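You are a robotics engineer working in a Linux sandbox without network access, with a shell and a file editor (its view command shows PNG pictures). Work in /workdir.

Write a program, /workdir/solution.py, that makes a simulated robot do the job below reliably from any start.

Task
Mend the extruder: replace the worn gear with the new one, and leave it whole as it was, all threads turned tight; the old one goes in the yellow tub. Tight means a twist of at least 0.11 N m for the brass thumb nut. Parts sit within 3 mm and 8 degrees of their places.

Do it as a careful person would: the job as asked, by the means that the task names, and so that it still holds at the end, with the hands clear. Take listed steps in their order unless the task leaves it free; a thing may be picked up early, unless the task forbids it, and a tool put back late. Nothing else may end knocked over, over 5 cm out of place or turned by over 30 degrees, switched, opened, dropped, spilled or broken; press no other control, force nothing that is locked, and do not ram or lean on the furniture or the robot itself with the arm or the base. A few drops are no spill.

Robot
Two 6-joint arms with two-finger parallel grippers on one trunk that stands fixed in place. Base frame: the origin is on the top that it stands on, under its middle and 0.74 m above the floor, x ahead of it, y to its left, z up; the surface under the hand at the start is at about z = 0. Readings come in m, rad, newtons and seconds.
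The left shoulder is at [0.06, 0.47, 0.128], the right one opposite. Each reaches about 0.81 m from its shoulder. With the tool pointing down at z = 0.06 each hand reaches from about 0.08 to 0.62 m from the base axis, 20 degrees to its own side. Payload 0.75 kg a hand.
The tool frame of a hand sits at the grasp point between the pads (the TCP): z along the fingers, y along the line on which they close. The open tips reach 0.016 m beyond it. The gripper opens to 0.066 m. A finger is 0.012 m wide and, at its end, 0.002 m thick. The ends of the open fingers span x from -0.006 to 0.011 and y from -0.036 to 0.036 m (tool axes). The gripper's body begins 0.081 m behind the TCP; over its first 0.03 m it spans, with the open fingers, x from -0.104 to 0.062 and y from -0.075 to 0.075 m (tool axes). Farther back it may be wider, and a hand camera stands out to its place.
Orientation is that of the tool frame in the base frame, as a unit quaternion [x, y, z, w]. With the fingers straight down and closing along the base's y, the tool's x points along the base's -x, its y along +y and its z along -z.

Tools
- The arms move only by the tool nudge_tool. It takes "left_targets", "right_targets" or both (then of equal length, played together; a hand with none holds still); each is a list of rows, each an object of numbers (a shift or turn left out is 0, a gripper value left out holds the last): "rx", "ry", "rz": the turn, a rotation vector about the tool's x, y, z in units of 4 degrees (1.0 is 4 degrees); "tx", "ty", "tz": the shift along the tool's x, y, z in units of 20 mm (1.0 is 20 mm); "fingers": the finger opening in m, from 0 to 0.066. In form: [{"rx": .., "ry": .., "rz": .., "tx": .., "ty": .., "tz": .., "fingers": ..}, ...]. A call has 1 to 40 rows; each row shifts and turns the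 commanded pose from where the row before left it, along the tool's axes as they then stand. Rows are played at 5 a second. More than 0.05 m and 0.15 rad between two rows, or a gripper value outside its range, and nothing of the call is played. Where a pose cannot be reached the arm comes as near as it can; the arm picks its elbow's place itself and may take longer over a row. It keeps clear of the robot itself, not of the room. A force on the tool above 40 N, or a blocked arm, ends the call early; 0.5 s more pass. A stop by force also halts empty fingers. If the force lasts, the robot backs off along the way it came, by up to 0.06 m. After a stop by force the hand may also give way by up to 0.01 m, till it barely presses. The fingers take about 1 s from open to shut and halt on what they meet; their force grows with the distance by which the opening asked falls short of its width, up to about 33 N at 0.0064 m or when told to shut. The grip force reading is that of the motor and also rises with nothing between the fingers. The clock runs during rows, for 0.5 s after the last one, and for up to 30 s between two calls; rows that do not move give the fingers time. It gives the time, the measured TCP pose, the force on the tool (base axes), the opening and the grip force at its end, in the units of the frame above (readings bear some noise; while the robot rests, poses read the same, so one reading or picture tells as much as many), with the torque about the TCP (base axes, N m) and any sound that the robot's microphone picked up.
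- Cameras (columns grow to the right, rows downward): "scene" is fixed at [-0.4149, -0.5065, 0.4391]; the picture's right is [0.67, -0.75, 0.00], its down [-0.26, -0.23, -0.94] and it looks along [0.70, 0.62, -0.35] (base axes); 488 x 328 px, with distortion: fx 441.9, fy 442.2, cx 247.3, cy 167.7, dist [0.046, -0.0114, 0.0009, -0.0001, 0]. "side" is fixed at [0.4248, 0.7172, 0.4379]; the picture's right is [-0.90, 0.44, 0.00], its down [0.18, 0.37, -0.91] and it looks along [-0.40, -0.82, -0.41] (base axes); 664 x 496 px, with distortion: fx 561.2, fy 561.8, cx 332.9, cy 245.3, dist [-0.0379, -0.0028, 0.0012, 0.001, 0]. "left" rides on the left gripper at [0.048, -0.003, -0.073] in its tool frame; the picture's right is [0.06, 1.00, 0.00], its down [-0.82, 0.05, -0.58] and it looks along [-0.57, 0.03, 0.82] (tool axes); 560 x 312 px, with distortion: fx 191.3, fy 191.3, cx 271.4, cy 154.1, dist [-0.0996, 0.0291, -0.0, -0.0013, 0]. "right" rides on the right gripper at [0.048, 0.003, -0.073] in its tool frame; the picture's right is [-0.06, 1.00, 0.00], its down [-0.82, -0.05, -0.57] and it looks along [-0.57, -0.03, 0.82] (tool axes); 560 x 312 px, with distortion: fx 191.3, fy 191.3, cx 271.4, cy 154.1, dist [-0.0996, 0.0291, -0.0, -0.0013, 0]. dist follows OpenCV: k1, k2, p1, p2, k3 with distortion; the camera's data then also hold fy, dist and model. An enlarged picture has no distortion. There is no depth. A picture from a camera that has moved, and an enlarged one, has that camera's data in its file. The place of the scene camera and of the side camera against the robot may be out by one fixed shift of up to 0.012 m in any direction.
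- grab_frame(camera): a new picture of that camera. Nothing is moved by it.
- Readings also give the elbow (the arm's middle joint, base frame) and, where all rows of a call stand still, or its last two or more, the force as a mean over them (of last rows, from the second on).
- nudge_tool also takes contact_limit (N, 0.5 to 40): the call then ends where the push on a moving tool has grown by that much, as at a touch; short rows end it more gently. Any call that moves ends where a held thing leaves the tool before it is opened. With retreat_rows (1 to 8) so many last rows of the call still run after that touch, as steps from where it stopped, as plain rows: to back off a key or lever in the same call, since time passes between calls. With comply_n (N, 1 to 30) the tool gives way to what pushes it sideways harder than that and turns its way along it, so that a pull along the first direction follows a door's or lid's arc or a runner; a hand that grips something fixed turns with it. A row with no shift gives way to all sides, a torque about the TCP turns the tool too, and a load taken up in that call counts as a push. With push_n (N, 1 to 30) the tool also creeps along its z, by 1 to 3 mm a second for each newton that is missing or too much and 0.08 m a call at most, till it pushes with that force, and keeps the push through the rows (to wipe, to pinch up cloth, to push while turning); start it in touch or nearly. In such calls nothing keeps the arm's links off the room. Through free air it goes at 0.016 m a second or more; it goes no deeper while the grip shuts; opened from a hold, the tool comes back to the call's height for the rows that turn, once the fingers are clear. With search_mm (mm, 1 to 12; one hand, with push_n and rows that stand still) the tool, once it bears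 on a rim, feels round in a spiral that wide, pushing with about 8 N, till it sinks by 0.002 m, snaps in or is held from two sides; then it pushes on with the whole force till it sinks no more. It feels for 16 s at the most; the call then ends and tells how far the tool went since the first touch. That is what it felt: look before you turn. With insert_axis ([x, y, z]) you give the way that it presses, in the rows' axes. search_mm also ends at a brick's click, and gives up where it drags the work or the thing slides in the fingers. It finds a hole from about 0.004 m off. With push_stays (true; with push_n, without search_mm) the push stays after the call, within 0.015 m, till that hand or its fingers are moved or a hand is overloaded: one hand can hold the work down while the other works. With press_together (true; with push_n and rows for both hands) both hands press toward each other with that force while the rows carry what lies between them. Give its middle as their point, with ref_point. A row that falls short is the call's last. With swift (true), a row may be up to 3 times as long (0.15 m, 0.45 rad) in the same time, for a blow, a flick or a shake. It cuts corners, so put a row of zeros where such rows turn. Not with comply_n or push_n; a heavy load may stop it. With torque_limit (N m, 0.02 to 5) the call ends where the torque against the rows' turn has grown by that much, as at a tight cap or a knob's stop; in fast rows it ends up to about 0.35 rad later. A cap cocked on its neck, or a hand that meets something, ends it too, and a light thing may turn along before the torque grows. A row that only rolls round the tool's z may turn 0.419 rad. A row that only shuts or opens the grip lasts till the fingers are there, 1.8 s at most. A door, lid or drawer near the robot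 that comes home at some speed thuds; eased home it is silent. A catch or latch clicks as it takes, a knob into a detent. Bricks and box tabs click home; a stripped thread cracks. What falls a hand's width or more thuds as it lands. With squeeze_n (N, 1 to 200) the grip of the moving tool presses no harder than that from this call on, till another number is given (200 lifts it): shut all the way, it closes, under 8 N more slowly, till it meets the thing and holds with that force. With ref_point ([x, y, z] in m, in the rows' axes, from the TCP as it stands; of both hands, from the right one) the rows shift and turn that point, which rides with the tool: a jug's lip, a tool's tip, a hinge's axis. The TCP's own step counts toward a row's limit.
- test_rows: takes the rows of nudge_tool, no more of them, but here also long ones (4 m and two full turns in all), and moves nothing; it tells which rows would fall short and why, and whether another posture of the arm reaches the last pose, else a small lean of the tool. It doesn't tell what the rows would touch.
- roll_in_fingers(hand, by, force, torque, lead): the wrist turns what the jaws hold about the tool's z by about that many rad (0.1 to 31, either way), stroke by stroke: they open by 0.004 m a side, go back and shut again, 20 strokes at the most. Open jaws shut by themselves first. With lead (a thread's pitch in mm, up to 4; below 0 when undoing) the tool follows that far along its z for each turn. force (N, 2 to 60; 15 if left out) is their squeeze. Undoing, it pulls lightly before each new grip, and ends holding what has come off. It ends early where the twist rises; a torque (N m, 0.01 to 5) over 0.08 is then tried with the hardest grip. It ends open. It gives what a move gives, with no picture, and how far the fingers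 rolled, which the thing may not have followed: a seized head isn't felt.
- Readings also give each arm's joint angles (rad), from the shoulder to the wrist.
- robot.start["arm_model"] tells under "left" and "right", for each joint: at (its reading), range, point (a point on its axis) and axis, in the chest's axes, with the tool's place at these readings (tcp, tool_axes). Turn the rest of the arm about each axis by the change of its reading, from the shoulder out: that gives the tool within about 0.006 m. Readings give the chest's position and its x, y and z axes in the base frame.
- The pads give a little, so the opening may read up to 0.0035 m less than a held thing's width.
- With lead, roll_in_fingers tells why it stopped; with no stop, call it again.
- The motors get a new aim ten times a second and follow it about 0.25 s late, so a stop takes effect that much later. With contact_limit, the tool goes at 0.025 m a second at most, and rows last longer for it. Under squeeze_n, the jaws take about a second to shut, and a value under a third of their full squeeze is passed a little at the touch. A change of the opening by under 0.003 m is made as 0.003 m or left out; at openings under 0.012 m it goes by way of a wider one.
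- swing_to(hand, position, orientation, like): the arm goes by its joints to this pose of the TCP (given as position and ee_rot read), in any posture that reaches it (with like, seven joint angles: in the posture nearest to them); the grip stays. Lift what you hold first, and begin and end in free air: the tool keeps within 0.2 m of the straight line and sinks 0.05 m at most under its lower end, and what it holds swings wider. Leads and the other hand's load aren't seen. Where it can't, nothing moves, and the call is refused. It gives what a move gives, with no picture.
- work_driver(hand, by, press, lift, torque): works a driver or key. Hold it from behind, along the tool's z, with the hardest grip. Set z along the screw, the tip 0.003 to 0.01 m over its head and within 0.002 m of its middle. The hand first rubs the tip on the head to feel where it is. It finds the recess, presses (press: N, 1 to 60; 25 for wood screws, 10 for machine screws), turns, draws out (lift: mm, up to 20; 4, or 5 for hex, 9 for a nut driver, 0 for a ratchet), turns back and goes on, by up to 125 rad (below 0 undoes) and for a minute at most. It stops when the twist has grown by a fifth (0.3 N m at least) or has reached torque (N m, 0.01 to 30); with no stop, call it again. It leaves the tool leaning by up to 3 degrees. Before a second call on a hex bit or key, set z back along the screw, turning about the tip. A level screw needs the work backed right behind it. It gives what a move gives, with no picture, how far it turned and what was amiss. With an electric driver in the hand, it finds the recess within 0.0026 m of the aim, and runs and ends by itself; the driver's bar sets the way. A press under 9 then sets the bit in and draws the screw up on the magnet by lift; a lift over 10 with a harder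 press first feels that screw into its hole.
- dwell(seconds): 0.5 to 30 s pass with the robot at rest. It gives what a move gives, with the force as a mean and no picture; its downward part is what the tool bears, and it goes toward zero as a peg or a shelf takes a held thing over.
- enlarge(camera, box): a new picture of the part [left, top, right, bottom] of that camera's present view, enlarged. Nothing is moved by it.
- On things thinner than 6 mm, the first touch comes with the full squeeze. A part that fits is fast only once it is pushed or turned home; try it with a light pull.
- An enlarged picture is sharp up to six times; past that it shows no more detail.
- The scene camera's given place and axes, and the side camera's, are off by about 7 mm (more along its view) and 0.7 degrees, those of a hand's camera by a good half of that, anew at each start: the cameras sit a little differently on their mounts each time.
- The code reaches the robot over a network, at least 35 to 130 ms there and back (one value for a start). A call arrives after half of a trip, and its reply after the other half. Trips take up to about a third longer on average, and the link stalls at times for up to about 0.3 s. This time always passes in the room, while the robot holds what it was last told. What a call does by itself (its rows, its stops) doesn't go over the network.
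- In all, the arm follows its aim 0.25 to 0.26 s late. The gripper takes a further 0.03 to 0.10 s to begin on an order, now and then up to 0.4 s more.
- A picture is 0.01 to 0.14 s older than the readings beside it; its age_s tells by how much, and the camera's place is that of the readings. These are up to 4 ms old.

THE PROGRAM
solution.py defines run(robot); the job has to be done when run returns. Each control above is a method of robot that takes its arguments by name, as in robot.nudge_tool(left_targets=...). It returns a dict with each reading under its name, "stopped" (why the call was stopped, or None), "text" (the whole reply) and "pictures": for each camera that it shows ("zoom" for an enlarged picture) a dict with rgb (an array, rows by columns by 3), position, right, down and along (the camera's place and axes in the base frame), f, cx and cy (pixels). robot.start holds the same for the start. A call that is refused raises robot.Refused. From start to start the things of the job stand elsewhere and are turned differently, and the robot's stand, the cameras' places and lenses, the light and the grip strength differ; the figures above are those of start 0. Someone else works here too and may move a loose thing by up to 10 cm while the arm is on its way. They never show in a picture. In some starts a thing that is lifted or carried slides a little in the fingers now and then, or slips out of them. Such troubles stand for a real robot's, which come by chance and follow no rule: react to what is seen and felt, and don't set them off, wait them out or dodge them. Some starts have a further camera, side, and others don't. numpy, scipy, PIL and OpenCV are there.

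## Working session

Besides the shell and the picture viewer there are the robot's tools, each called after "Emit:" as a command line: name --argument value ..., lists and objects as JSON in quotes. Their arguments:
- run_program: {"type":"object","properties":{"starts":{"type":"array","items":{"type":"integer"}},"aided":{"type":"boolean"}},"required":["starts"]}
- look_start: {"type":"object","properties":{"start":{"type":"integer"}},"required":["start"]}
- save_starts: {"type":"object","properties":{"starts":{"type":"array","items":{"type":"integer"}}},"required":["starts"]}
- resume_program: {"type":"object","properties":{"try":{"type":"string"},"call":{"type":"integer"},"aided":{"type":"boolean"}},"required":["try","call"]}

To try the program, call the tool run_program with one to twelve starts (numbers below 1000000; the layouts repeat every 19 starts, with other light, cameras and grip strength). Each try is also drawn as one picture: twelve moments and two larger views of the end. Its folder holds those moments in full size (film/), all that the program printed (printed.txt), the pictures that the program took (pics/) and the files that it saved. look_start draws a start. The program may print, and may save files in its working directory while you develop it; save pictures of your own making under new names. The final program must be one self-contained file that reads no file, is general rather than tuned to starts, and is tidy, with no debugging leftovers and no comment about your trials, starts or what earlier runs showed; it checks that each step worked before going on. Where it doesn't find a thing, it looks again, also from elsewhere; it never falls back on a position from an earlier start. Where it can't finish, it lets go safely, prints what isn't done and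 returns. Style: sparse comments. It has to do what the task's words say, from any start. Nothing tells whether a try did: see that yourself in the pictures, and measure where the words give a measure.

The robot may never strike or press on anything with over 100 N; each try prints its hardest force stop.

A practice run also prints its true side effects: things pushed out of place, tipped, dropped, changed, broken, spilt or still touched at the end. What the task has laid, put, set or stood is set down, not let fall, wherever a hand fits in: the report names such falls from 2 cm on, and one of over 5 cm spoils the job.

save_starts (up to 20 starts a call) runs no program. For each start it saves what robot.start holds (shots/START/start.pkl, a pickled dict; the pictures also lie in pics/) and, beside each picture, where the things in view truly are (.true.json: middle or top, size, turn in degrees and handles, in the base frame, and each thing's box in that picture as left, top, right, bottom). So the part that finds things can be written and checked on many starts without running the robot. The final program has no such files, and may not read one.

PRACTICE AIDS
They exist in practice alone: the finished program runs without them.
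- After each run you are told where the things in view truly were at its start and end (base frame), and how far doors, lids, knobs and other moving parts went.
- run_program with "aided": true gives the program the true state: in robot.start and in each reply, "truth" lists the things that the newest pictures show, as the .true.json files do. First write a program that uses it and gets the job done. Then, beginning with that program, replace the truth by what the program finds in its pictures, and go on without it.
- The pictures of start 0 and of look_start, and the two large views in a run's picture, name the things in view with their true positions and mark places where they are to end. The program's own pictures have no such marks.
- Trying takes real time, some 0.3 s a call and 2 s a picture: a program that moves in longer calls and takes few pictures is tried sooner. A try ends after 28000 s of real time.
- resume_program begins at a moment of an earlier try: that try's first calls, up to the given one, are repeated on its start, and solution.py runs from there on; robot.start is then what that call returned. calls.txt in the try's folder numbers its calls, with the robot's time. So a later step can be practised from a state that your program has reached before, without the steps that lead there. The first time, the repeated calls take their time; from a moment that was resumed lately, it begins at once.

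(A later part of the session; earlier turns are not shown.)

Emit:
run_program --starts '[87,96]' --aided true

```text
start 87: the program ran to its end; ended at 979 s after 697 calls; force stops 0; side effects: none; picture: runs/031_start87/film.png
truly, at the start (base frame, m): extruder motor middle [0.165, -0.022, 0.053], turned -130.0 degrees; idler lever middle [0.15, -0.029, 0.06], turned -130.0 degrees; aluminium spacer middle [0.163, 0.0, 0.06], turned -130.0 degrees; heat sink middle [0.165, -0.022, 0.076], turned -130.0 degrees; cooling fan middle [0.165, -0.022, 0.087], turned -130.0 degrees; fan guard middle [0.165, -0.022, 0.095], turned -130.0 degrees; new gear middle [0.299, 0.299, 0.012], turned -64.0 degrees; brass thumb nut middle [0.163, 0.0, 0.104], turned -130.0 degrees; brass thumb nut middle [0.167, -0.044, 0.104], turned -130.0 degrees; worn gear middle [0.165, -0.022, 0.06], turned -130.0 degrees; yellow tub top [0.287, -0.234, 0.004], turned -106.0 degrees; extruder leaflet middle [0.498, -0.073, 0.133], turned -90.0 degrees; yellow tub middle [0.287, -0.234, 0.015], turned -106.0 degrees; spare part dish middle [0.299, 0.299, 0.006], turned -64.0 degrees
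truly, at the end (base frame, m): extruder motor middle [0.165, -0.022, 0.053], turned -130.0 degrees; idler lever middle [0.15, -0.029, 0.06], turned -130.0 degrees; aluminium spacer middle [0.164, 0.0, 0.06], turned -130.0 degrees; heat sink middle [0.166, -0.022, 0.076], turned -130.0 degrees; cooling fan middle [0.165, -0.022, 0.087], turned -130.0 degrees; fan guard middle [0.166, -0.023, 0.095], turned -130.0 degrees; new gear middle [0.165, -0.022, 0.06], turned -127.0 degrees; brass thumb nut middle [0.163, 0.0, 0.104], turned 123.0 degrees; brass thumb nut middle [0.167, -0.044, 0.104], turned 143.0 degrees; worn gear middle [0.288, -0.231, 0.012], turned -167.0 degrees; yellow tub top [0.287, -0.234, 0.004], turned -106.0 degrees; spare part dish middle [0.299, 0.299, 0.006], turned -64.0 degrees; yellow tub middle [0.287, -0.234, 0.015], turned -106.0 degrees; teal t-shirt middle [0.407, -0.552, 0.048], its own corners (two of the hem, then the upper outer ends) [[0.313, -0.561, 0.007], [0.417, -0.534, 0.006], [0.326, -0.682, 0.016], [0.338, -0.493, 0.005]], the middle of its top edge [0.517, -0.585, 0.009], 12% lying open; wash basket middle [0.415, -0.575, 0.043], turned -90.0 degrees
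y50.8 t0.3) d [ 0.36 -0.52 -0.34 -0.14 -0.63  0.07]
 971 c693   p143 thumb nut ok sh 0.97 n 93 (162.0 -0.6 97.1 y50.8 t0.3) d [ 0.29  0.06 -0.58  0.   -0.02  0.  ]
 971 c693   -> True
 979 c697 END
                                                                                                                                                                                                                                                                                                                                                                                                                                                                                                                                                                                                                                                                                                                                                                                                                                                                                                                                    
                                                                                                                                                                                                                                                                                                                                                                                                                                                                                                                                                                                                                                                                                                                                                                                                                                                                                                                                                                                                                                                                                                                                                                                                                                                                                                                                                  TRO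UBLE the guard has slipped out of the fingers
DROP guard p47-48 true [ 0. 0. 95.] t0 found home
END

start 96: the program ran to its end; ended at 925 s after 646 calls; force stops 0; side effects: none; picture: runs/031_start96/film.png
truly, at the start (base frame, m): extruder motor middle [0.153, -0.081, 0.053], turned -45.0 degrees; idler lever middle [0.159, -0.097, 0.06], turned -45.0 degrees; aluminium spacer middle [0.131, -0.081, 0.06], turned -45.0 degrees; heat sink middle [0.153, -0.081, 0.076], turned -45.0 degrees; cooling fan middle [0.153, -0.081, 0.087], turned -45.0 degrees; fan guard middle [0.153, -0.081, 0.095], turned -45.0 degrees; new gear middle [0.348, 0.274, 0.012], turned -91.0 degrees; brass thumb nut middle [0.131, -0.081, 0.104], turned -45.0 degrees; brass thumb nut middle [0.175, -0.081, 0.104], turned -45.0 degrees; worn gear middle [0.153, -0.081, 0.06], turned -45.0 degrees; yellow tub top [0.313, -0.285, 0.004], turned -99.0 degrees; yellow tub middle [0.313, -0.285, 0.015], turned -99.0 degrees; extruder leaflet middle [0.585, -0.052, 0.133], turned -93.0 degrees; spare part dish middle [0.348, 0.274, 0.006], turned -91.0 degrees; teal t-shirt middle [0.507, -0.552, 0.048], its own corners (two of the hem, then the upper outer ends) [[0.413, -0.561, 0.007], [0.517, -0.534, 0.006], [0.426, -0.682, 0.016], [0.438, -0.493, 0.005]], the middle of its top edge [0.617, -0.585, 0.009], 12% lying open; wash basket middle [0.515, -0.575, 0.043], turned -90.0 degrees
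truly, at the end (base frame, m): extruder motor middle [0.153, -0.081, 0.053], turned -45.0 degrees; idler lever middle [0.159, -0.098, 0.06], turned -45.0 degrees; aluminium spacer middle [0.131, -0.081, 0.06], turned -45.0 degrees; heat sink middle [0.153, -0.081, 0.076], turned -45.0 degrees; cooling fan middle [0.153, -0.081, 0.087], turned -45.0 degrees; fan guard middle [0.152, -0.081, 0.095], turned -45.0 degrees; new gear middle [0.153, -0.081, 0.06], turned -43.0 degrees; brass thumb nut middle [0.131, -0.081, 0.104], turned -73.0 degrees; brass thumb nut middle [0.175, -0.081, 0.104], turned -46.0 degrees; worn gear middle [0.315, -0.282, 0.012], turned -179.0 degrees; yellow tub top [0.314, -0.285, 0.004], turned -99.0 degrees; yellow tub middle [0.314, -0.285, 0.015], turned -99.0 degrees; spare part dish middle [0.348, 0.274, 0.006], turned -91.0 degrees; teal t-shirt middle [0.507, -0.552, 0.048], its own corners (two of the hem, then the upper outer ends) [[0.413, -0.561, 0.007], [0.517, -0.534, 0.006], [0.426, -0.682, 0.016], [0.438, -0.493, 0.005]], the middle of its top edge [0.617, -0.585, 0.009], 12% lying open; wash basket middle [0.515, -0.575, 0.043], turned -90.0 degrees
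5.7 t0.4) d [ 0.6   0.49  0.12  0.52 -0.08  0.48]
 917 c642   p158 thumb nut ok sh 0.97 n 93 (173.3 -85.1 97.9 y-45.7 t0.4) d [ 0.24  0.72 -0.59 -0.01 -0.02 -0.  ]
 917 c642   -> True
 925 c646 END
                                                                                                                                                                                                                                                                                                                                                                                                                                                                                                                                                                                                                                                                                                                                                                                                                                                                                                                                    
                                                                                                                                                                                                                                                                                                                                                                                                                                                                                                                                                                                                                                                                                                                                                                                                                                                                                                                                                                                                                                                                                                                                                                                                                                                                                                                                                     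                                                                                                END
```

```bash
cd /workdir && ls dev runs | head -120 && wc -l src/*.py && cat src/*.py | cmp - dev/clean_030.py && echo same
```

```text
dev:
an1.py
an2.py
an3.py
ba.py
base0.py
bundle_all.py
c1.py
cap.py
clean_030.py
drop1.py
drop2.py
ed.py
f1.py
f2.pkl
f2.py
f3.pkl
f3.py
f4.py
f5.py
fallback_026.py
h1.py
h2.py
kin0.py
layouts.pkl
mk.sh
mont.py
o1.py
o2.py
rec.py
rematch.py
s1.py
sheet.py
show.py
t1.pkl
t1.py
t2.pkl
t2.py
t3.py
t4.pkl
t4.py
tb.py
te.py
te2.py
tg.py
tm.py
util.py
vis0.py
w1.py
x1.py
x2.py
x3.py
x4.py
x5.py
x6.py
x7.py
x8.py
xb.py

runs:
002_start0
003_start0
004_start0
005_start4
005_start7
006_start4
006_start9
007_start4
007_start9
008_start4
008_start9
009_start11
009_start4
009_start7
010_start4
011_start4
012_start4
013_start4
014_start4
015_start4
015_start7
016_start7
017_start19
017_start20
017_start21
017_start22
017_start24
017_start27
017_start28
017_start29
017_start31
017_start32
017_start35
017_start36
018_start38
018_start42
018_start43
019_start38
019_start39
019_start40
019_start41
019_start44
019_start45
019_start46
019_start47
020_start39
020_start41
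020_start45
021_start41
021_start44
021_start45
021_start46
021_start47
021_start48
021_start49
021_start50
021_start51
021_start52
021_start53
021_start54
   98 src/a_geom.py
  263 src/b_vision.py
  133 src/c_models.py
  286 src/d_arm.py
   44 src/e_table.py
  622 src/f_job.py
 1446 total
same
```

```bash
cd /workdir && cat src/d_arm.py
```

```text
# ---------------------------------------------------------------- arms

JOINTS = [0, 1, 3, 4, 5, 6]
OPEN, TRUNK = 66.0, 52.0


class Chain:
    """An arm's kinematics."""

    def __init__(self, start, side):
        model = start["arm_model"][side]
        chest = pose(np.array(start["chest axes"]).T, 1000 * np.array(start["chest position"]))
        self.zero = np.array(model["at"])[JOINTS]
        self.limits = np.array(model["range"])[JOINTS] + np.outer((1, 1, 1, 1, 1, 0), (0.08, -0.08))
        self.limits[4, 0] = 0.25
        self.points = apply(chest, 1000 * np.array(model["point"])[JOINTS])
        self.axes = unit(np.array(model["axis"])[JOINTS] @ chest[:3, :3].T)
        self.tool = chest @ pose(np.array(model["tool_axes"]).T, 1000 * np.array(model["tcp"]))
        self.tool[:3, :3] = Rotation.from_matrix(self.tool[:3, :3]).as_matrix()

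    def forward(self, q):
        """The tool's pose and Jacobian."""
        t, axes, points = np.eye(4), [], []
        for point, axis, angle in zip(self.points, self.axes, q - self.zero):
            axes.append(t[:3, :3] @ axis)
            points.append(apply(t, point))
            rot = cv2.Rodrigues(axis * angle)[0]
            t = t @ pose(rot, point - rot @ point)
        t = t @ self.tool
        return t, np.vstack([np.cross(axes, t[:3, 3] - np.array(points)).T, np.transpose(axes)])

    def displace(self, by):
        self.points += by
        self.tool[:3, 3] += by

    def solve(self, target, q):
        """The joint angles near q that give the pose, or None."""
        for _ in range(30):
            t, jacobian = self.forward(q)
            miss = np.r_[target[:3, 3] - t[:3, 3], cv2.Rodrigues(target[:3, :3] @ t[:3, :3].T)[0].ravel()]
            step = np.linalg.lstsq(jacobian, miss, rcond=None)[0]
            q = q + step * min(1, 0.4 / (np.abs(step).max() + 1e-12))
            if np.abs(step).max() < 1e-4:
                return q
        return None


class Arm:
    """One arm. Poses are true ones as far as known; `bias` is what the joint readings lack."""

    def __init__(self, robot, side):
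        self.robot, self.side, self.sign = robot, side, 1 if side == "left" else -1
        self.nominal, self.chain = Chain(robot.start, side), Chain(robot.start, side)
        self.bias = np.zeros(6)
        self.doubt = np.diag([0.008, 0.012, 0.012, 0.04, 0.025, 0.04, 5, 100, 100, 1.0]) ** 2
        self.anchor = None
        self.load = self.held = None
        self.roll_sign = np.sign(self.chain.axes[5] @ self.chain.tool[:3, 2])
        self.sag = np.array([0, -18, -11, 0, 1.5, 0]) / 1000
        self.friction = np.array([5.5, 12, 10.5, 3.5, 2.5, 6]) / 1000
        self.read(robot.start)
        self.lens = View(robot.start["pictures"][side])
        self.eye = inv(self.tool) @ self.lens.pose
        self.hold_here()

    def read(self, reply):
        self.reply = reply
        value = lambda name: np.array(reply[f"{self.side}_{name}"])
        read = pose(Rotation.from_quat(value("ee_rot")).as_matrix(), 1000 * value("position"))
        q = self.nominal.solve(read, value("joint angles")[JOINTS])
        self.q = value("joint angles")[JOINTS] if q is None else q
        self.width = 1000 * float(value("width"))
        self.twist = value("wrist_torque") @ read[:3, 2]

    @property
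    def tool(self):
        return self.chain.forward(self.q + self.bias)[0]

    @property
    def roll(self):
        return self.roll_sign * np.degrees(self.q[5])

    @property
    def lean(self):
        """How far the hand leans forward on the part that it holds, in steps of 15 degrees."""
        return 15 * round(np.degrees(np.arcsin(self.held[0, 2])) / 15) if self.load else 0

    def distance_to(self, point):
        return np.linalg.norm(point[:2] - self.chain.points[0, :2])

    def heading_to(self, point):
        x, y = point[:2] - self.chain.points[0, :2]
        return np.degrees(np.arctan2(y, x))

    def works_at(self, t):
        """Whether the hand can work there, pointing down, from the table to the travelling height."""
        return 170 < self.distance_to(t[:3, 3]) < 548

    def reaches(self, target):
        """Whether the arm takes the pose with its elbow and its wrist well bent."""
        try:
            q = self.joints_for(target)
        except Trouble:
            return False
        wrist = apply(target, (0, 0, -200))
        return q[4] > 0.5 and np.hypot(self.distance_to(wrist), wrist[2] - 128) < 598

    def load_boxes(self):
        return [self.load.model.box(self.tool @ self.held, 1.3)] if self.load else []

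    def joints_for(self, target, near=None):
        q = self.chain.solve(target, (self.q if near is None else near) + self.bias)
        if q is not None and near is None:
            q[5] = wrap(q[5], 2 * np.pi)
        if q is None or (q < self.chain.limits[:, 0]).any() or (q > self.chain.limits[:, 1]).any():
            raise Trouble(f"the {self.side} hand can't reach {target[:3, 3].round()}")
        return q - self.bias

    def hold_here(self):
        """Makes the pose that the arm has the commanded one."""
        self.command = self.q + self.sag
        self.aim = self.nominal.forward(self.command)[0]
        like = np.insert(self.q, 2, 0).tolist()
        try:
            self.read(self.robot.swing_to(hand=self.side, position=(self.aim[:3, 3] / 1000).tolist(), like=like,
                                          orientation=Rotation.from_matrix(self.aim[:3, :3]).as_quat().tolist()))
        except self.robot.Refused:
            self.command, self.aim = self.q, self.nominal.forward(self.q)[0]

    def rows(self, commands):
        """The rows that lead through these joint commands."""
        rows = []
        for command in commands:
            way = to_vec(inv(self.aim) @ self.nominal.forward(command)[0])
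            swing = np.abs(command - self.command).max()
            count = int(max(np.linalg.norm(way[:3]) / 45, np.linalg.norm(way[3:]) / 0.135, swing / 0.15)) + 1
            for self.command in np.linspace(self.command, command, count + 1)[1:]:
                aim = self.nominal.forward(self.command)[0]
                step = to_vec(inv(self.aim) @ aim) / np.r_[[20] * 3, [np.radians(4)] * 3]
                rows.append(dict(zip(("tx", "ty", "tz", "rx", "ry", "rz"), step.tolist())))
                self.aim = aim
        return rows

    def roll_rows(self, degrees, step=23.5):
        count = int(abs(degrees) / step) + 1
        self.aim = self.aim @ turn(degrees)
        self.command = self.nominal.solve(self.aim, self.command + self.roll_sign * np.radians(degrees) * np.eye(6)[5])
        return [{"rz": degrees / 4 / count}] * count

    def rest_rows(self):
        """Takes the push off the joints, which would else creep on."""
        return self.rows([self.q + self.sag])

    def unwind(self, target):
        """Rolls the wrist first where the way to the target could else lead past its stop."""
        by = self.roll_sign * np.degrees(self.joints_for(target)[5] - self.q[5])
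        if abs(by) > 80 or abs(self.roll) > 125:
            self.send(self.rest_rows() + self.roll_rows(by))

    def send(self, rows):
        """Plays the rows; a slip or a stop is a trouble."""
        for first in range(0, len(rows), 40):
            self.read(self.robot.nudge_tool(**{f"{self.side}_targets": rows[first:first + 40]}))
            stopped = self.reply["stopped"]
            if stopped:
                self.hold_here()
            if self.load and (self.width < self.load.width - 4 or "left the tool" in str(stopped)):
                part, self.load = self.load, None
                part.place, part.lost = upright(self.tool @ self.held), True
                raise Trouble(f"the {part.name} has slipped out of the fingers")
            if stopped:
                raise Trouble(f"the {self.side} hand has met something")

    def learn(self, heading, gain=0.4):
        """Updates how far the joints that have just moved trail their commands."""
        miss = (self.command - self.q - self.sag - heading * self.friction) * np.abs(heading)
        miss *= gain * min(1, 0.015 / (np.abs(miss).max() + 1e-9))
        share = np.array([0.4, 0.85, 0.85, 0.4, 0.85, 0.4])
        self.sag = self.sag + share * miss
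        self.friction = np.clip(self.friction + (1 - share) * miss * heading, 0.001, 0.02)

    def move(self, target, step=25.0, free=True):
        """A straight line to the target, with each joint's command led by its friction."""
        t, path, commands = self.tool, [self.q], []
        twist = Rotation.from_matrix(target[:3, :3] @ t[:3, :3].T).as_rotvec()
        way = target[:3, 3] - t[:3, 3]
        count = int(max(np.linalg.norm(way) / step, np.linalg.norm(twist) / 0.1)) + 1
        for share in np.arange(1, count + 1) / count:
            between = pose(cv2.Rodrigues(share * twist)[0] @ t[:3, :3], t[:3, 3] + share * way)
            path.append(self.joints_for(between, path[-1]))
        for i in range(1, count + 1):
            trend = path[i] - path[max(i - 3, 0)] if step > 10 else path[-1] - path[0]
            heading = np.sign(trend) * (np.abs(trend) > 0.002)
            commands.append(path[i] + self.sag + heading * self.friction)
        self.send(self.rows(commands))
        if free:
            self.learn(heading * (np.abs(trend) > 0.008))

    def settle(self, target, across, up=2.0):
        """Comes to the pose from above, again and again until it is met; tells whether it was."""
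        goal = self.joints_for(target)
        heading = np.sign(goal - self.joints_for(shift(z=10) @ target, goal))
        heading[[0, 3, 5]] = 1
        back = heading * (2 * self.friction + (0.004, 0.011, 0.013, 0.008, 0.01, 0.008))
        for attempt in range(24):
            command = goal + self.sag + heading * self.friction
            self.send(self.rows([command - back, command - back, command - back / 2, command]))
            miss = apply(inv(target) @ self.tool, (0, 0, 18)) - (0, 0, 18)
            if np.linalg.norm(miss) > 20:
                raise Trouble(f"the {self.side} hand is held back")
            self.learn(heading, max(1 / (attempt + 2.5), 0.2))
            if max(np.hypot(*miss[:2]) / across, abs(miss[2]) / up) < 1 + attempt / 24:
                return True
        return False

    def descend(self, target):
        """Straight down to the pose, and again until the height is right."""
        self.move(target, step=4)
        for _ in range(6):
            high = self.tool[2, 3] - target[2, 3]
            if abs(high) < 0.7:
                break
            self.move(shift(z=6) @ target, step=6, free=False)
            self.move(shift(z=-0.4 * np.clip(high, -3, 3)) @ target, step=2, free=False)

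    def fingers(self, width):
        self.send(self.rest_rows() + [{"fingers": width / 1000}])

    def picture(self, box=None):
        box = (0, 0, *self.lens.rgb.shape[1::-1]) if box is None else box
        view = View(self.robot.enlarge(camera=self.side, box=[int(b) for b in box])["pictures"]["zoom"])
        view.pose = self.tool @ self.eye
        view.mask = hull_mask(view, [apply(inv(self.eye), p) for p in finger_outline(self.width)])
        return view

    def look(self, points):
        """An enlarged picture that takes in the points."""
        size = np.array(self.lens.rgb.shape[1::-1])
        pixels = np.clip(self.lens.project(apply(inv(self.tool @ self.eye), points)), 0, size)
        half = size * np.clip(0.55 * (np.ptp(pixels, axis=0) / size).max(), 0.085, 0.5)
        centre = np.clip((pixels.min(0) + pixels.max(0)) / 2, half, size - half)
        return self.picture(np.r_[centre - half, centre + half])

    def level(self, seen):
        """Refines the joints' bias from a sight of the stand, which is upright and on the table."""
        tool, jacobian = self.chain.forward(self.q + self.bias)
        middle = apply(seen, (0, 0, 60))
        here = np.r_[middle[:2], np.radians(yaw_of(seen))]
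        if self.anchor is None or np.abs((here - self.anchor) / (12, 12, 0.06)).max() > 1:
            self.anchor, self.doubt[7:], self.doubt[:, 7:] = here, 0, 0
            self.doubt[7:, 7:] = np.diag([100, 100, 1.0]) ** 2
        self.doubt[7:, 7:] += np.diag([0.3, 0.3, 0.003]) ** 2
        slope = np.zeros((6, 10))
        slope[:3, :6] = jacobian[:3] + np.cross(jacobian[3:].T, middle - tool[:3, 3]).T
        slope[3:, :6], slope[2, 6], slope[[0, 1, 5], [7, 8, 9]] = jacobian[3:], 1, -1
        off = self.anchor - here
        miss = np.r_[off[:2], 60 - middle[2], np.cross(seen[:3, 2], UP)[:2], off[2]]
        noise = np.diag([1.5, 1.5, 1.3, 0.006, 0.006, 0.004]) ** 2
        gain = self.doubt @ slope.T @ np.linalg.inv(slope @ self.doubt @ slope.T + noise)
        change = gain @ miss
        self.doubt = self.doubt - gain @ slope @ self.doubt
        self.bias, self.anchor = self.bias + change[:6], self.anchor + change[7:]
        self.chain.displace(change[6] * UP)
        return self.tool @ inv(tool) @ seen

    def rebase(self, by):
        """Shifts this arm's idea of the room, so that it agrees with the other's."""
        self.chain.displace(np.r_[by, 0])
        self.anchor[:2] += by
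        return shift(*by)

    def calibrate(self):
        """Finds the camera's true place from the fingertips at two openings; tells whether they were seen."""
        sets = []
        for width, box in ((26, (205, 85, 345, 163)), (OPEN, (165, 75, 385, 198))):
            self.fingers(width)
            sets.append((self.picture(box), finger_edges(self.width), None))
        guess = inv(self.eye)
        shifts = grid_of(*[spread(11, 1)] * 3)
        offset = shifts[edge_scores(sets[1][0], guess, sets[1][1], shifts, 1.0, None).argmax()]
        fit = Fit(sets, guess @ shift(*offset), (8, 5, 3, 3), (9, 9, 9, 0.4, 0.4, 0.4))
        if fit.share > 0.7:
            self.eye = inv(fit.pose)
        return fit.share > 0.7
```

```bash
cd /workdir && cat src/e_table.py src/f_job.py | head -340
```

```text
# ---------------------------------------------------------------- free places

class Table:
    """A map of where the table top is bare, and of the low things on it."""

    CORNER, CELL, SHAPE = np.array([-200.0, -600.0]), 5.0, (160, 240)

    def __init__(self):
        cells = self.CORNER + self.CELL * grid_of(*map(np.arange, self.SHAPE))
        self.points = np.c_[cells, np.zeros(len(cells))].reshape(*self.SHAPE, 3)
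        self.bare = np.zeros(self.SHAPE, bool)
        self.low = np.zeros(self.SHAPE, bool)

    def add_view(self, view):
        tone = np.log(cv2.GaussianBlur(view.smooth, (0, 0), 1.0) + 4)
        tone[..., :2] -= tone[..., 2:]
        seen = apply(inv(view.pose), self.points)
        pixels = view.project(seen)
        ok = view.inside(pixels) & (seen[..., 2] > 0)
        u, v = pixels[ok].round().astype(int).T
        clear = view.mask[v, u] == 0
        ok[ok], tone = clear, tone[v, u][clear]
        usual = tone[np.linalg.norm(self.points[ok][:, :2] - view.pose[:2, 3], axis=1) < 300]
        red, green, light = (tone - np.median(usual[usual[:, 0] > np.percentile(usual[:, 0], 40)], axis=0)).T
        self.bare[ok] |= (red > -0.1) & (red < 0.25) & (np.abs(green - 0.65 * red) < 0.07) & (light > -0.7)

    def box(self, t, half):
        return (np.abs(apply(inv(t), self.points)[..., :2]) < half).all(-1)

    def disc(self, t, radius):
        return np.linalg.norm(self.points[..., :2] - t[:2, 3], axis=-1) < radius

    def tall(self):
        """Whatever is neither bare table nor known to be low, and the robot's trunk."""
        unknown = cv2.morphologyEx(np.uint8(~self.bare & ~self.low), cv2.MORPH_OPEN, np.ones((3, 3), np.uint8))
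        return (unknown > 0) | self.disc(np.eye(4), TRUNK)

    def gaps(self, blocked, points):
        """How far the points are from the blocked cells; below 0 among them."""
        outside, inside = [cv2.distanceTransform(np.uint8(cells), cv2.DIST_L2, 5) for cells in (~blocked, blocked)]
        index = ((points[..., :2] - self.CORNER) / self.CELL).round().astype(int).clip(0, np.array(self.SHAPE) - 1)
        return self.CELL * (outside - inside)[index[..., 0], index[..., 1]]


# ---------------------------------------------------------------- the job

TRAVEL, STANDOFF = 150.0, 55.0
LOOKOUTS = [(200, 220), (200, 390), (110, 250), (290, 250)]
STROKE, THREAD, PITCH, SEAT = 330.0, 2200.0, 0.7, 98.0
DITHER = [(0, 0), (0, 0), (1.2, 0), (-1.2, 0), (0, 1.2), (0, -1.2)]
TIGHT = ((1, 0.25), (3, 0.17), (8, 0.135))
PINCH, TIPPING = 13.0, 41.0
TILTS = [turn(a) @ turn(tilt, ACROSS) @ turn(-a)
         for tilt, step in ((0, 360), (22, 60), (45, 45)) for a in range(0, 360, step)]

# Doubts of a guessed pose: across, up (mm), tilt, yaw (degrees).
UNKNOWN, ROUGH, NEARBY, CLOSE = (24, 15, 4, 90), (18, 4, 1, 12), (8, 3, 0.6, 3), (5, 2, 0.4, 2)
HELD_PLATE, HELD_ROUND = (3, 2.5, 4, 1), (2.25, 2.5, 0.3, 0)


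class Part:
    """A part, its home on the stand and how it is gripped.

    `place` is where it lies loose, `model` that one of its faces which is up, `failed` the grips that missed it."""

    def __init__(self, faces, home, grip, width, opening, forward=3.0, aside=0.0):
        self.faces, self.model, self.name, self.home = faces, faces[0], faces[0].name, home
        self.grip, self.width, self.opening, self.forward, self.aside = grip, width, opening, forward, aside
        self.place, self.lost, self.failed = None, False, []

    def grasp(self, bearing=0.0, lean=0.0):
        """The tool's pose on the part, leaning forward about the point that the fingers pinch."""
        pinch = shift(z=self.grip - PINCH + 0.05 * abs(lean))
        return turn(bearing) @ pinch @ turn(lean, ACROSS) @ shift(self.forward, 0, PINCH) @ FLIP

    def tool_at(self, t, heading, above=0.0):
        """The tool's pose for gripping the part at t; the heading is in the room."""
        return t @ shift(z=above) @ self.grasp(heading - yaw_of(t))


class Nut(Part):
    """A thumb nut; `out` is how far it is turned up from its seat, `idle` the twists of its free run."""

    def __init__(self, stud):
        super().__init__([NUT], shift(*stud, SEAT), 21.5, 18.6, 38, forward=0)
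        self.out, self.idle = 0.0, []

    def set_out(self, degrees):
        self.out = degrees
        self.home[2, 3] = SEAT + np.clip(degrees, 0, THREAD) / 360 * PITCH


class Job:
    def __init__(self, robot):
        self.arms = [Arm(robot, side) for side in ("left", "right")]
        self.nuts = [Nut(stud) for stud in STUDS]
        self.plates = [Part([SINK, SINK_BACK], shift(z=70), 18, 41, 58),
                       Part([FAN, FAN_BACK], shift(z=82), 18.5, 41.4, 58), Part([GUARD], shift(z=92), 17.8, 41.4, 58)]
        self.worn, self.new = [Part([model], shift(z=52), 24, 11.2, 24, aside=33) for model in (WORN, NEW)]
        self.mounted = [self.worn] + self.plates + self.nuts
        self.parts = self.mounted + [self.new]
        self.table = Table()
        self.stand = self.dish = self.tub = self.relay = None
        self.active = self.arms[0]

    # ---- moving

    def use(self, arm):
        """Only one hand at a time works over the table."""
        if self.active is not arm:
            self.park(self.active)
        self.active = arm

    def park(self, arm):
        self.travel(arm, downward((200, 390 * arm.sign, 280), -90 * arm.sign))

    def travel(self, arm, target):
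        """Up, across above everything, and down."""
        here, way = arm.tool, []
        if apart(here, target) > 12 or np.linalg.norm(to_vec(inv(here) @ target)[3:]) > 0.26:
            if here[2, 3] < TRAVEL - 4:
                arm.move(shift(z=TRAVEL - here[2, 3]) @ here, step=10)
            arm.unwind(target)
            if target[2, 3] < TRAVEL - 4:
                way = [shift(z=TRAVEL - target[2, 3]) @ target]
        for t in way + [target]:
            arm.move(t, step=25 if t[2, 3] > TRAVEL - 5 else 10)

    def over(self, t, heading, back, height):
        return shift(*t[:2, 3], height) @ turn(heading) @ shift(-back) @ FLIP

    def facing(self, arm, t, period=180):
        """The heading along t's x that suits the arm best."""
        natural = arm.heading_to(t[:3, 3])
        return natural + wrap(yaw_of(t) - natural, period)

    # ---- looking

    def stand_model(self):
        return stand_model([(part.model, part.home) for part in self.mounted])

    def sight(self, arm, model, guess, doubt, hiding=()):
        view = arm.look(apply(guess, model.corners(doubt[0] + 3)))
        return match(view, model, guess, doubt, arm.load_boxes() + list(hiding))

    def candidates(self, arm, model, guess, radius, first=()):
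        """Likely poses round the guess, from one viewpoint after another."""
        heading = arm.heading_to(guess[:3, 3])
        near = [self.over(guess, heading + aside, back, 250)
                for aside, back in ((0, 100), (0, 20), (0, 170), (60, 70), (-60, 70), (0, -50))]
        yaws = np.arange(0, model.period or 1, 10)
        for viewpoint in list(first) + near + self.lookouts(arm):
            if arm.reaches(viewpoint):
                self.travel(arm, viewpoint)
                view = arm.look(apply(guess, model.corners(radius)))
                found = search(view, upright(guess), model.outline, radius, model.step, yaws, 6)
                yield from (t for score, t in found if score > 0.25)

    def find(self, arm, model, guess, radius, doubt=ROUGH, allowed=lambda t: True, first=()):
        for t in filter(allowed, self.candidates(arm, model, guess, radius, first)):
            seen = self.sight(arm, model, t, doubt)
            if seen is not None:
                return nearest_turn(seen, yaw_of(guess), model.period)
        raise Trouble(f"the {model.name} is nowhere to be seen")

    def see_loose(self, arm, part, doubt):
        """Updates the place of a loose part; tells whether it was seen."""
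        tilted = tilt_of(part.place) > 0.01
        seen = self.sight(arm, part.model, part.place, (*doubt[:2], 5, 8) if tilted else doubt, self.solids(part))
        if seen is not None:
            part.place = seen if tilted else upright(seen)
        return seen is not None

    def examine(self, arm, part, guess, across):
        """Whether the part is seen near the guess, where a plate may lie tilted or upside down."""
        view, solids = arm.look(apply(guess, part.model.corners(across + 8))), self.solids(part)
        tilts, doubt = (TILTS, (across, 8, 10, 90)) if part.model.period else (TILTS[:1], (across, 8, 1, 0))
        for model in part.faces:
            middle = shift(z=model.height / 2)
            fits = [fit_near(view, model, guess @ middle @ tilt @ inv(middle), doubt, solids) for tilt in tilts]
            for share, seen in sorted(fits, key=lambda fit: -fit[0]):
                corners = apply(seen, model.corners())
                rests = -10 < min(corners[:, 2].min(), gaps_to(solids, corners).min()) < 10
                fits_face = share > 0.8 and (model is part.faces[0] or is_plain(view, model, seen))
                if fits_face and rests and gaps_to(solids, corners.mean(0)) > -2:
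                    part.model = model
                    part.place = nearest_turn(seen if model.period else upright(seen), yaw_of(part.place), model.period)
                    return True
        return False

    def lookouts(self, arm):
        return [downward((x, y * arm.sign, 280), -90 * arm.sign) for x, y in LOOKOUTS]

    def see_stand(self, arm, doubt=NEARBY):
        """Updates the stand's pose from where the hand is; tells whether it was seen."""
        guess = self.stand
        if arm.load:
            # A held part hides too much to tell the stand's height and tilt.
            guess = shift(*apply(guess, (0, 0, 50))[:2]) @ turn(yaw_of(guess))
            doubt = (doubt[0], 0.6, 0.15, doubt[3])
        seen = self.sight(arm, self.stand_model(), guess, doubt)
        if seen is not None:
            self.stand = seen if arm.load else arm.level(seen)
        return seen is not None

    def go_to_stand(self, arm, pose_for):
        """Travels to a pose that depends on the stand's, until the stand is seen where it was expected."""
        self.use(arm)
        for _ in range(4):
            before = self.stand
            self.travel(arm, pose_for())
            if not self.see_stand(arm, ROUGH):
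                self.stand = self.find(arm, self.stand_model(), self.stand, 130, (18, 4, 1, 90))
            elif apart(before, self.stand) < 8:
                return
        raise Trouble("the extruder doesn't stay in its place")

    def calibrate(self, arm):
        for lookout in self.lookouts(arm)[1:]:
            self.travel(arm, lookout)
            if arm.calibrate():
                return
        raise Trouble(f"the {arm.side} camera doesn't show the fingertips")

    def survey(self):
        for arm in self.arms:
            self.park(arm)
        for arm in self.arms:
            self.calibrate(arm)
            first = self.stand
            guess, radius = (shift(220, 0), 210) if first is None else (first, 110)
            seen = self.find(arm, self.stand_model(), guess, radius, UNKNOWN, first=self.lookouts(arm)[:1])
            self.stand = arm.level(seen)
            for aside in (40, -40, 0):
                heading = arm.heading_to(self.stand[:3, 3]) + aside
                viewpoint = self.over(self.stand, heading, 60, 200)
                viewpoint = viewpoint if arm.reaches(viewpoint) else self.over(self.stand, heading, 140, 200)
                if arm.reaches(viewpoint):
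                    self.travel(arm, viewpoint)
                    self.see_stand(arm, (24, 8, 3, 8))
            if first is not None and apart(first, self.stand) < 30:
                self.stand = arm.rebase(first[:2, 3] - self.stand[:2, 3]) @ self.stand
            self.table.low |= self.table.box(self.stand, (80, 65))
            for lookout in self.lookouts(arm)[:2]:
                self.travel(arm, lookout)
                self.table.add_view(arm.picture())
        self.dish, self.tub = self.find_tray(DISH), self.find_tray(TUB)
        self.new.place = self.dish @ shift(z=4)
        if not all(arm.works_at(self.stand) for arm in self.arms):
            self.relay = self.spot_for(self.new, self.arms)

    def find_tray(self, model):
        for arm in self.arms[::1 if model is DISH else -1]:
            self.use(arm)
            try:
                seen = self.find(arm, model, shift(220, 250 * arm.sign), 200, first=self.lookouts(arm)[1::-1],
                                 allowed=lambda t: apart(t, self.stand) > 80)
            except Trouble:
                continue
            self.table.low |= self.table.box(seen, 80)
            return upright(seen)
        raise Trouble(f"the {model.name} is nowhere to be seen")

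    # ---- room for the hand

    def solids(self, part):
        """Boxes round the stand, the trays' walls and all parts but this one."""
        boxes = [(self.stand, low, high) for low, high in STAND_SOLIDS]
        boxes += [(tray @ turn(side), (54, -61, 0), (61, 61, model.height))
                  for tray, model in ((self.dish, DISH), (self.tub, TUB)) for side in range(0, 360, 90)]
        return boxes + [other.model.box(self.stand @ other.home if other in self.mounted else other.place)
                        for other in self.parts if other is not part]

    def room(self, part, tools):
        """The room to spare round the open hand at each pose, and that between its body and unknown things."""
        solids, tall = self.solids(part), self.table.tall()
        tips, body = [(np.c_[points, np.ones(len(points))] @ np.transpose(tools, (0, 2, 1)))[..., :3]
                      for points in hand_points(part.opening)]
        gaps = [gaps_to(solids, tips, 3), self.table.gaps(tall, tips), gaps_to(solids, body), body[..., 2],
                np.linalg.norm(body[..., :2], axis=-1) - TRUNK]
        return np.hstack(gaps).min(1) - 7, self.table.gaps(tall, body).min(1) - 7

    def gets_at(self, arm, tool):
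        """Whether the hand reaches the pose, and those from which it comes to it."""
        return all(arm.reaches(shift(z=up) @ t) for t in (tool, tool @ shift(z=-STANDOFF - 15))
                   for up in (0, max(TRAVEL - t[2, 3], 0)))

    def spot_for(self, part, arms, leans=()):
        """A bare place near the stand which these hands reach, the first of them also at these leans."""
        table, arm = self.table, arms[0]
        taken = ~table.bare & table.low | table.box(self.dish, 62) | table.box(self.tub, 62)
        if self.relay is not None and arm is arms[-1]:
            taken |= table.disc(self.relay, 32)
        points = table.points[::3, ::3].reshape(-1, 3)
        points = points[(table.gaps(taken | table.tall(), points) > part.model.half + 8)
                        & (gaps_to(self.solids(part), points) > 1.3 * part.model.half + 5)]
        spots = [(shift(*p) @ turn(arm.heading_to(p) + aside), aside) for p in points
                 if all(hand.works_at(shift(*p)) for hand in arms) for aside in range(-90, 91, 30)]
        grasps = [part.grasp(0, lean) for lean in {0, arm.lean, *leans}]
        if spots:
            near, far = np.min([self.room(part, [t @ grasp for t, _ in spots]) for grasp in grasps], axis=0)
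            cost = [apart(t, self.stand) + 0.3 * abs(aside) + 500 * (t[0, 3] < TRUNK) for t, aside in spots]
            for i in np.argsort(cost - 12 * np.minimum(near, far).clip(max=10) + 1000 * (far < 0)):
                if near[i] > 0 and far[i] > -30 and all(self.gets_at(arm, spots[i][0] @ grasp) for grasp in grasps):
                    return spots[i][0]
        raise Trouble(f"no free place for the {part.name}")

    def grasp_for(self, part, preferred):
        """The hand and the grasp that best get at the loose part, if possible those used on the stand."""
        usual = self.facing(preferred, self.stand) - yaw_of(self.stand)
        ways = grid_of((0, 15, -15, 30, -30), np.arange(0, 360, 90 if part.model.period else 15))
        grasps = [part.grasp(usual + bearing, lean) for lean, bearing in ways]
        tools = part.place @ np.array(grasps)
        near, far = self.room(part, tools)
        merit = np.interp(near, (-20, 0, 6), (-100, 0, 9)) + np.interp(far, (-50, -15, 12), (-80, -5, 4))
        merit -= 0.15 * np.abs(ways[:, 0]) + 10 * tools[:, 2, 2]
        for tool in part.failed:
            merit -= 30 * (np.abs(tools - tool) < (0.35, 0.35, 0.35, 25)).all((1, 2))
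        options = []
        for arm in self.arms:
            asides = np.abs(wrap(np.array([yaw_of(t @ FLIP) for t in tools]) - arm.heading_to(part.place[:3, 3])))
            own = merit - 0.04 * asides - 30 * (asides > 125) + 15 * (arm is preferred and arm.works_at(part.place))
            own[0] += 20 * bool(arm is preferred and part.model.period and near[0] > -3)
            options += [(own[i], arm, i) for i in np.flatnonzero((asides < 160) & (near > -20) & (far > -50))]
        for _, arm, i in sorted(options, key=lambda option: -option[0]):
            if arm.distance_to(part.place[:3, 3]) > 160 and self.gets_at(arm, tools[i]):
                return arm, grasps[i]
        raise Trouble(f"no hand gets at the {part.name}")

    # ---- handling

    def grip(self, arm, part, at):
        """Shuts the fingers on the part, which lies at that pose."""
        arm.fingers(0)
        if abs(arm.width - part.width) > 2.5:
            arm.fingers(part.opening)
            return False
        held = inv(arm.tool) @ at
```

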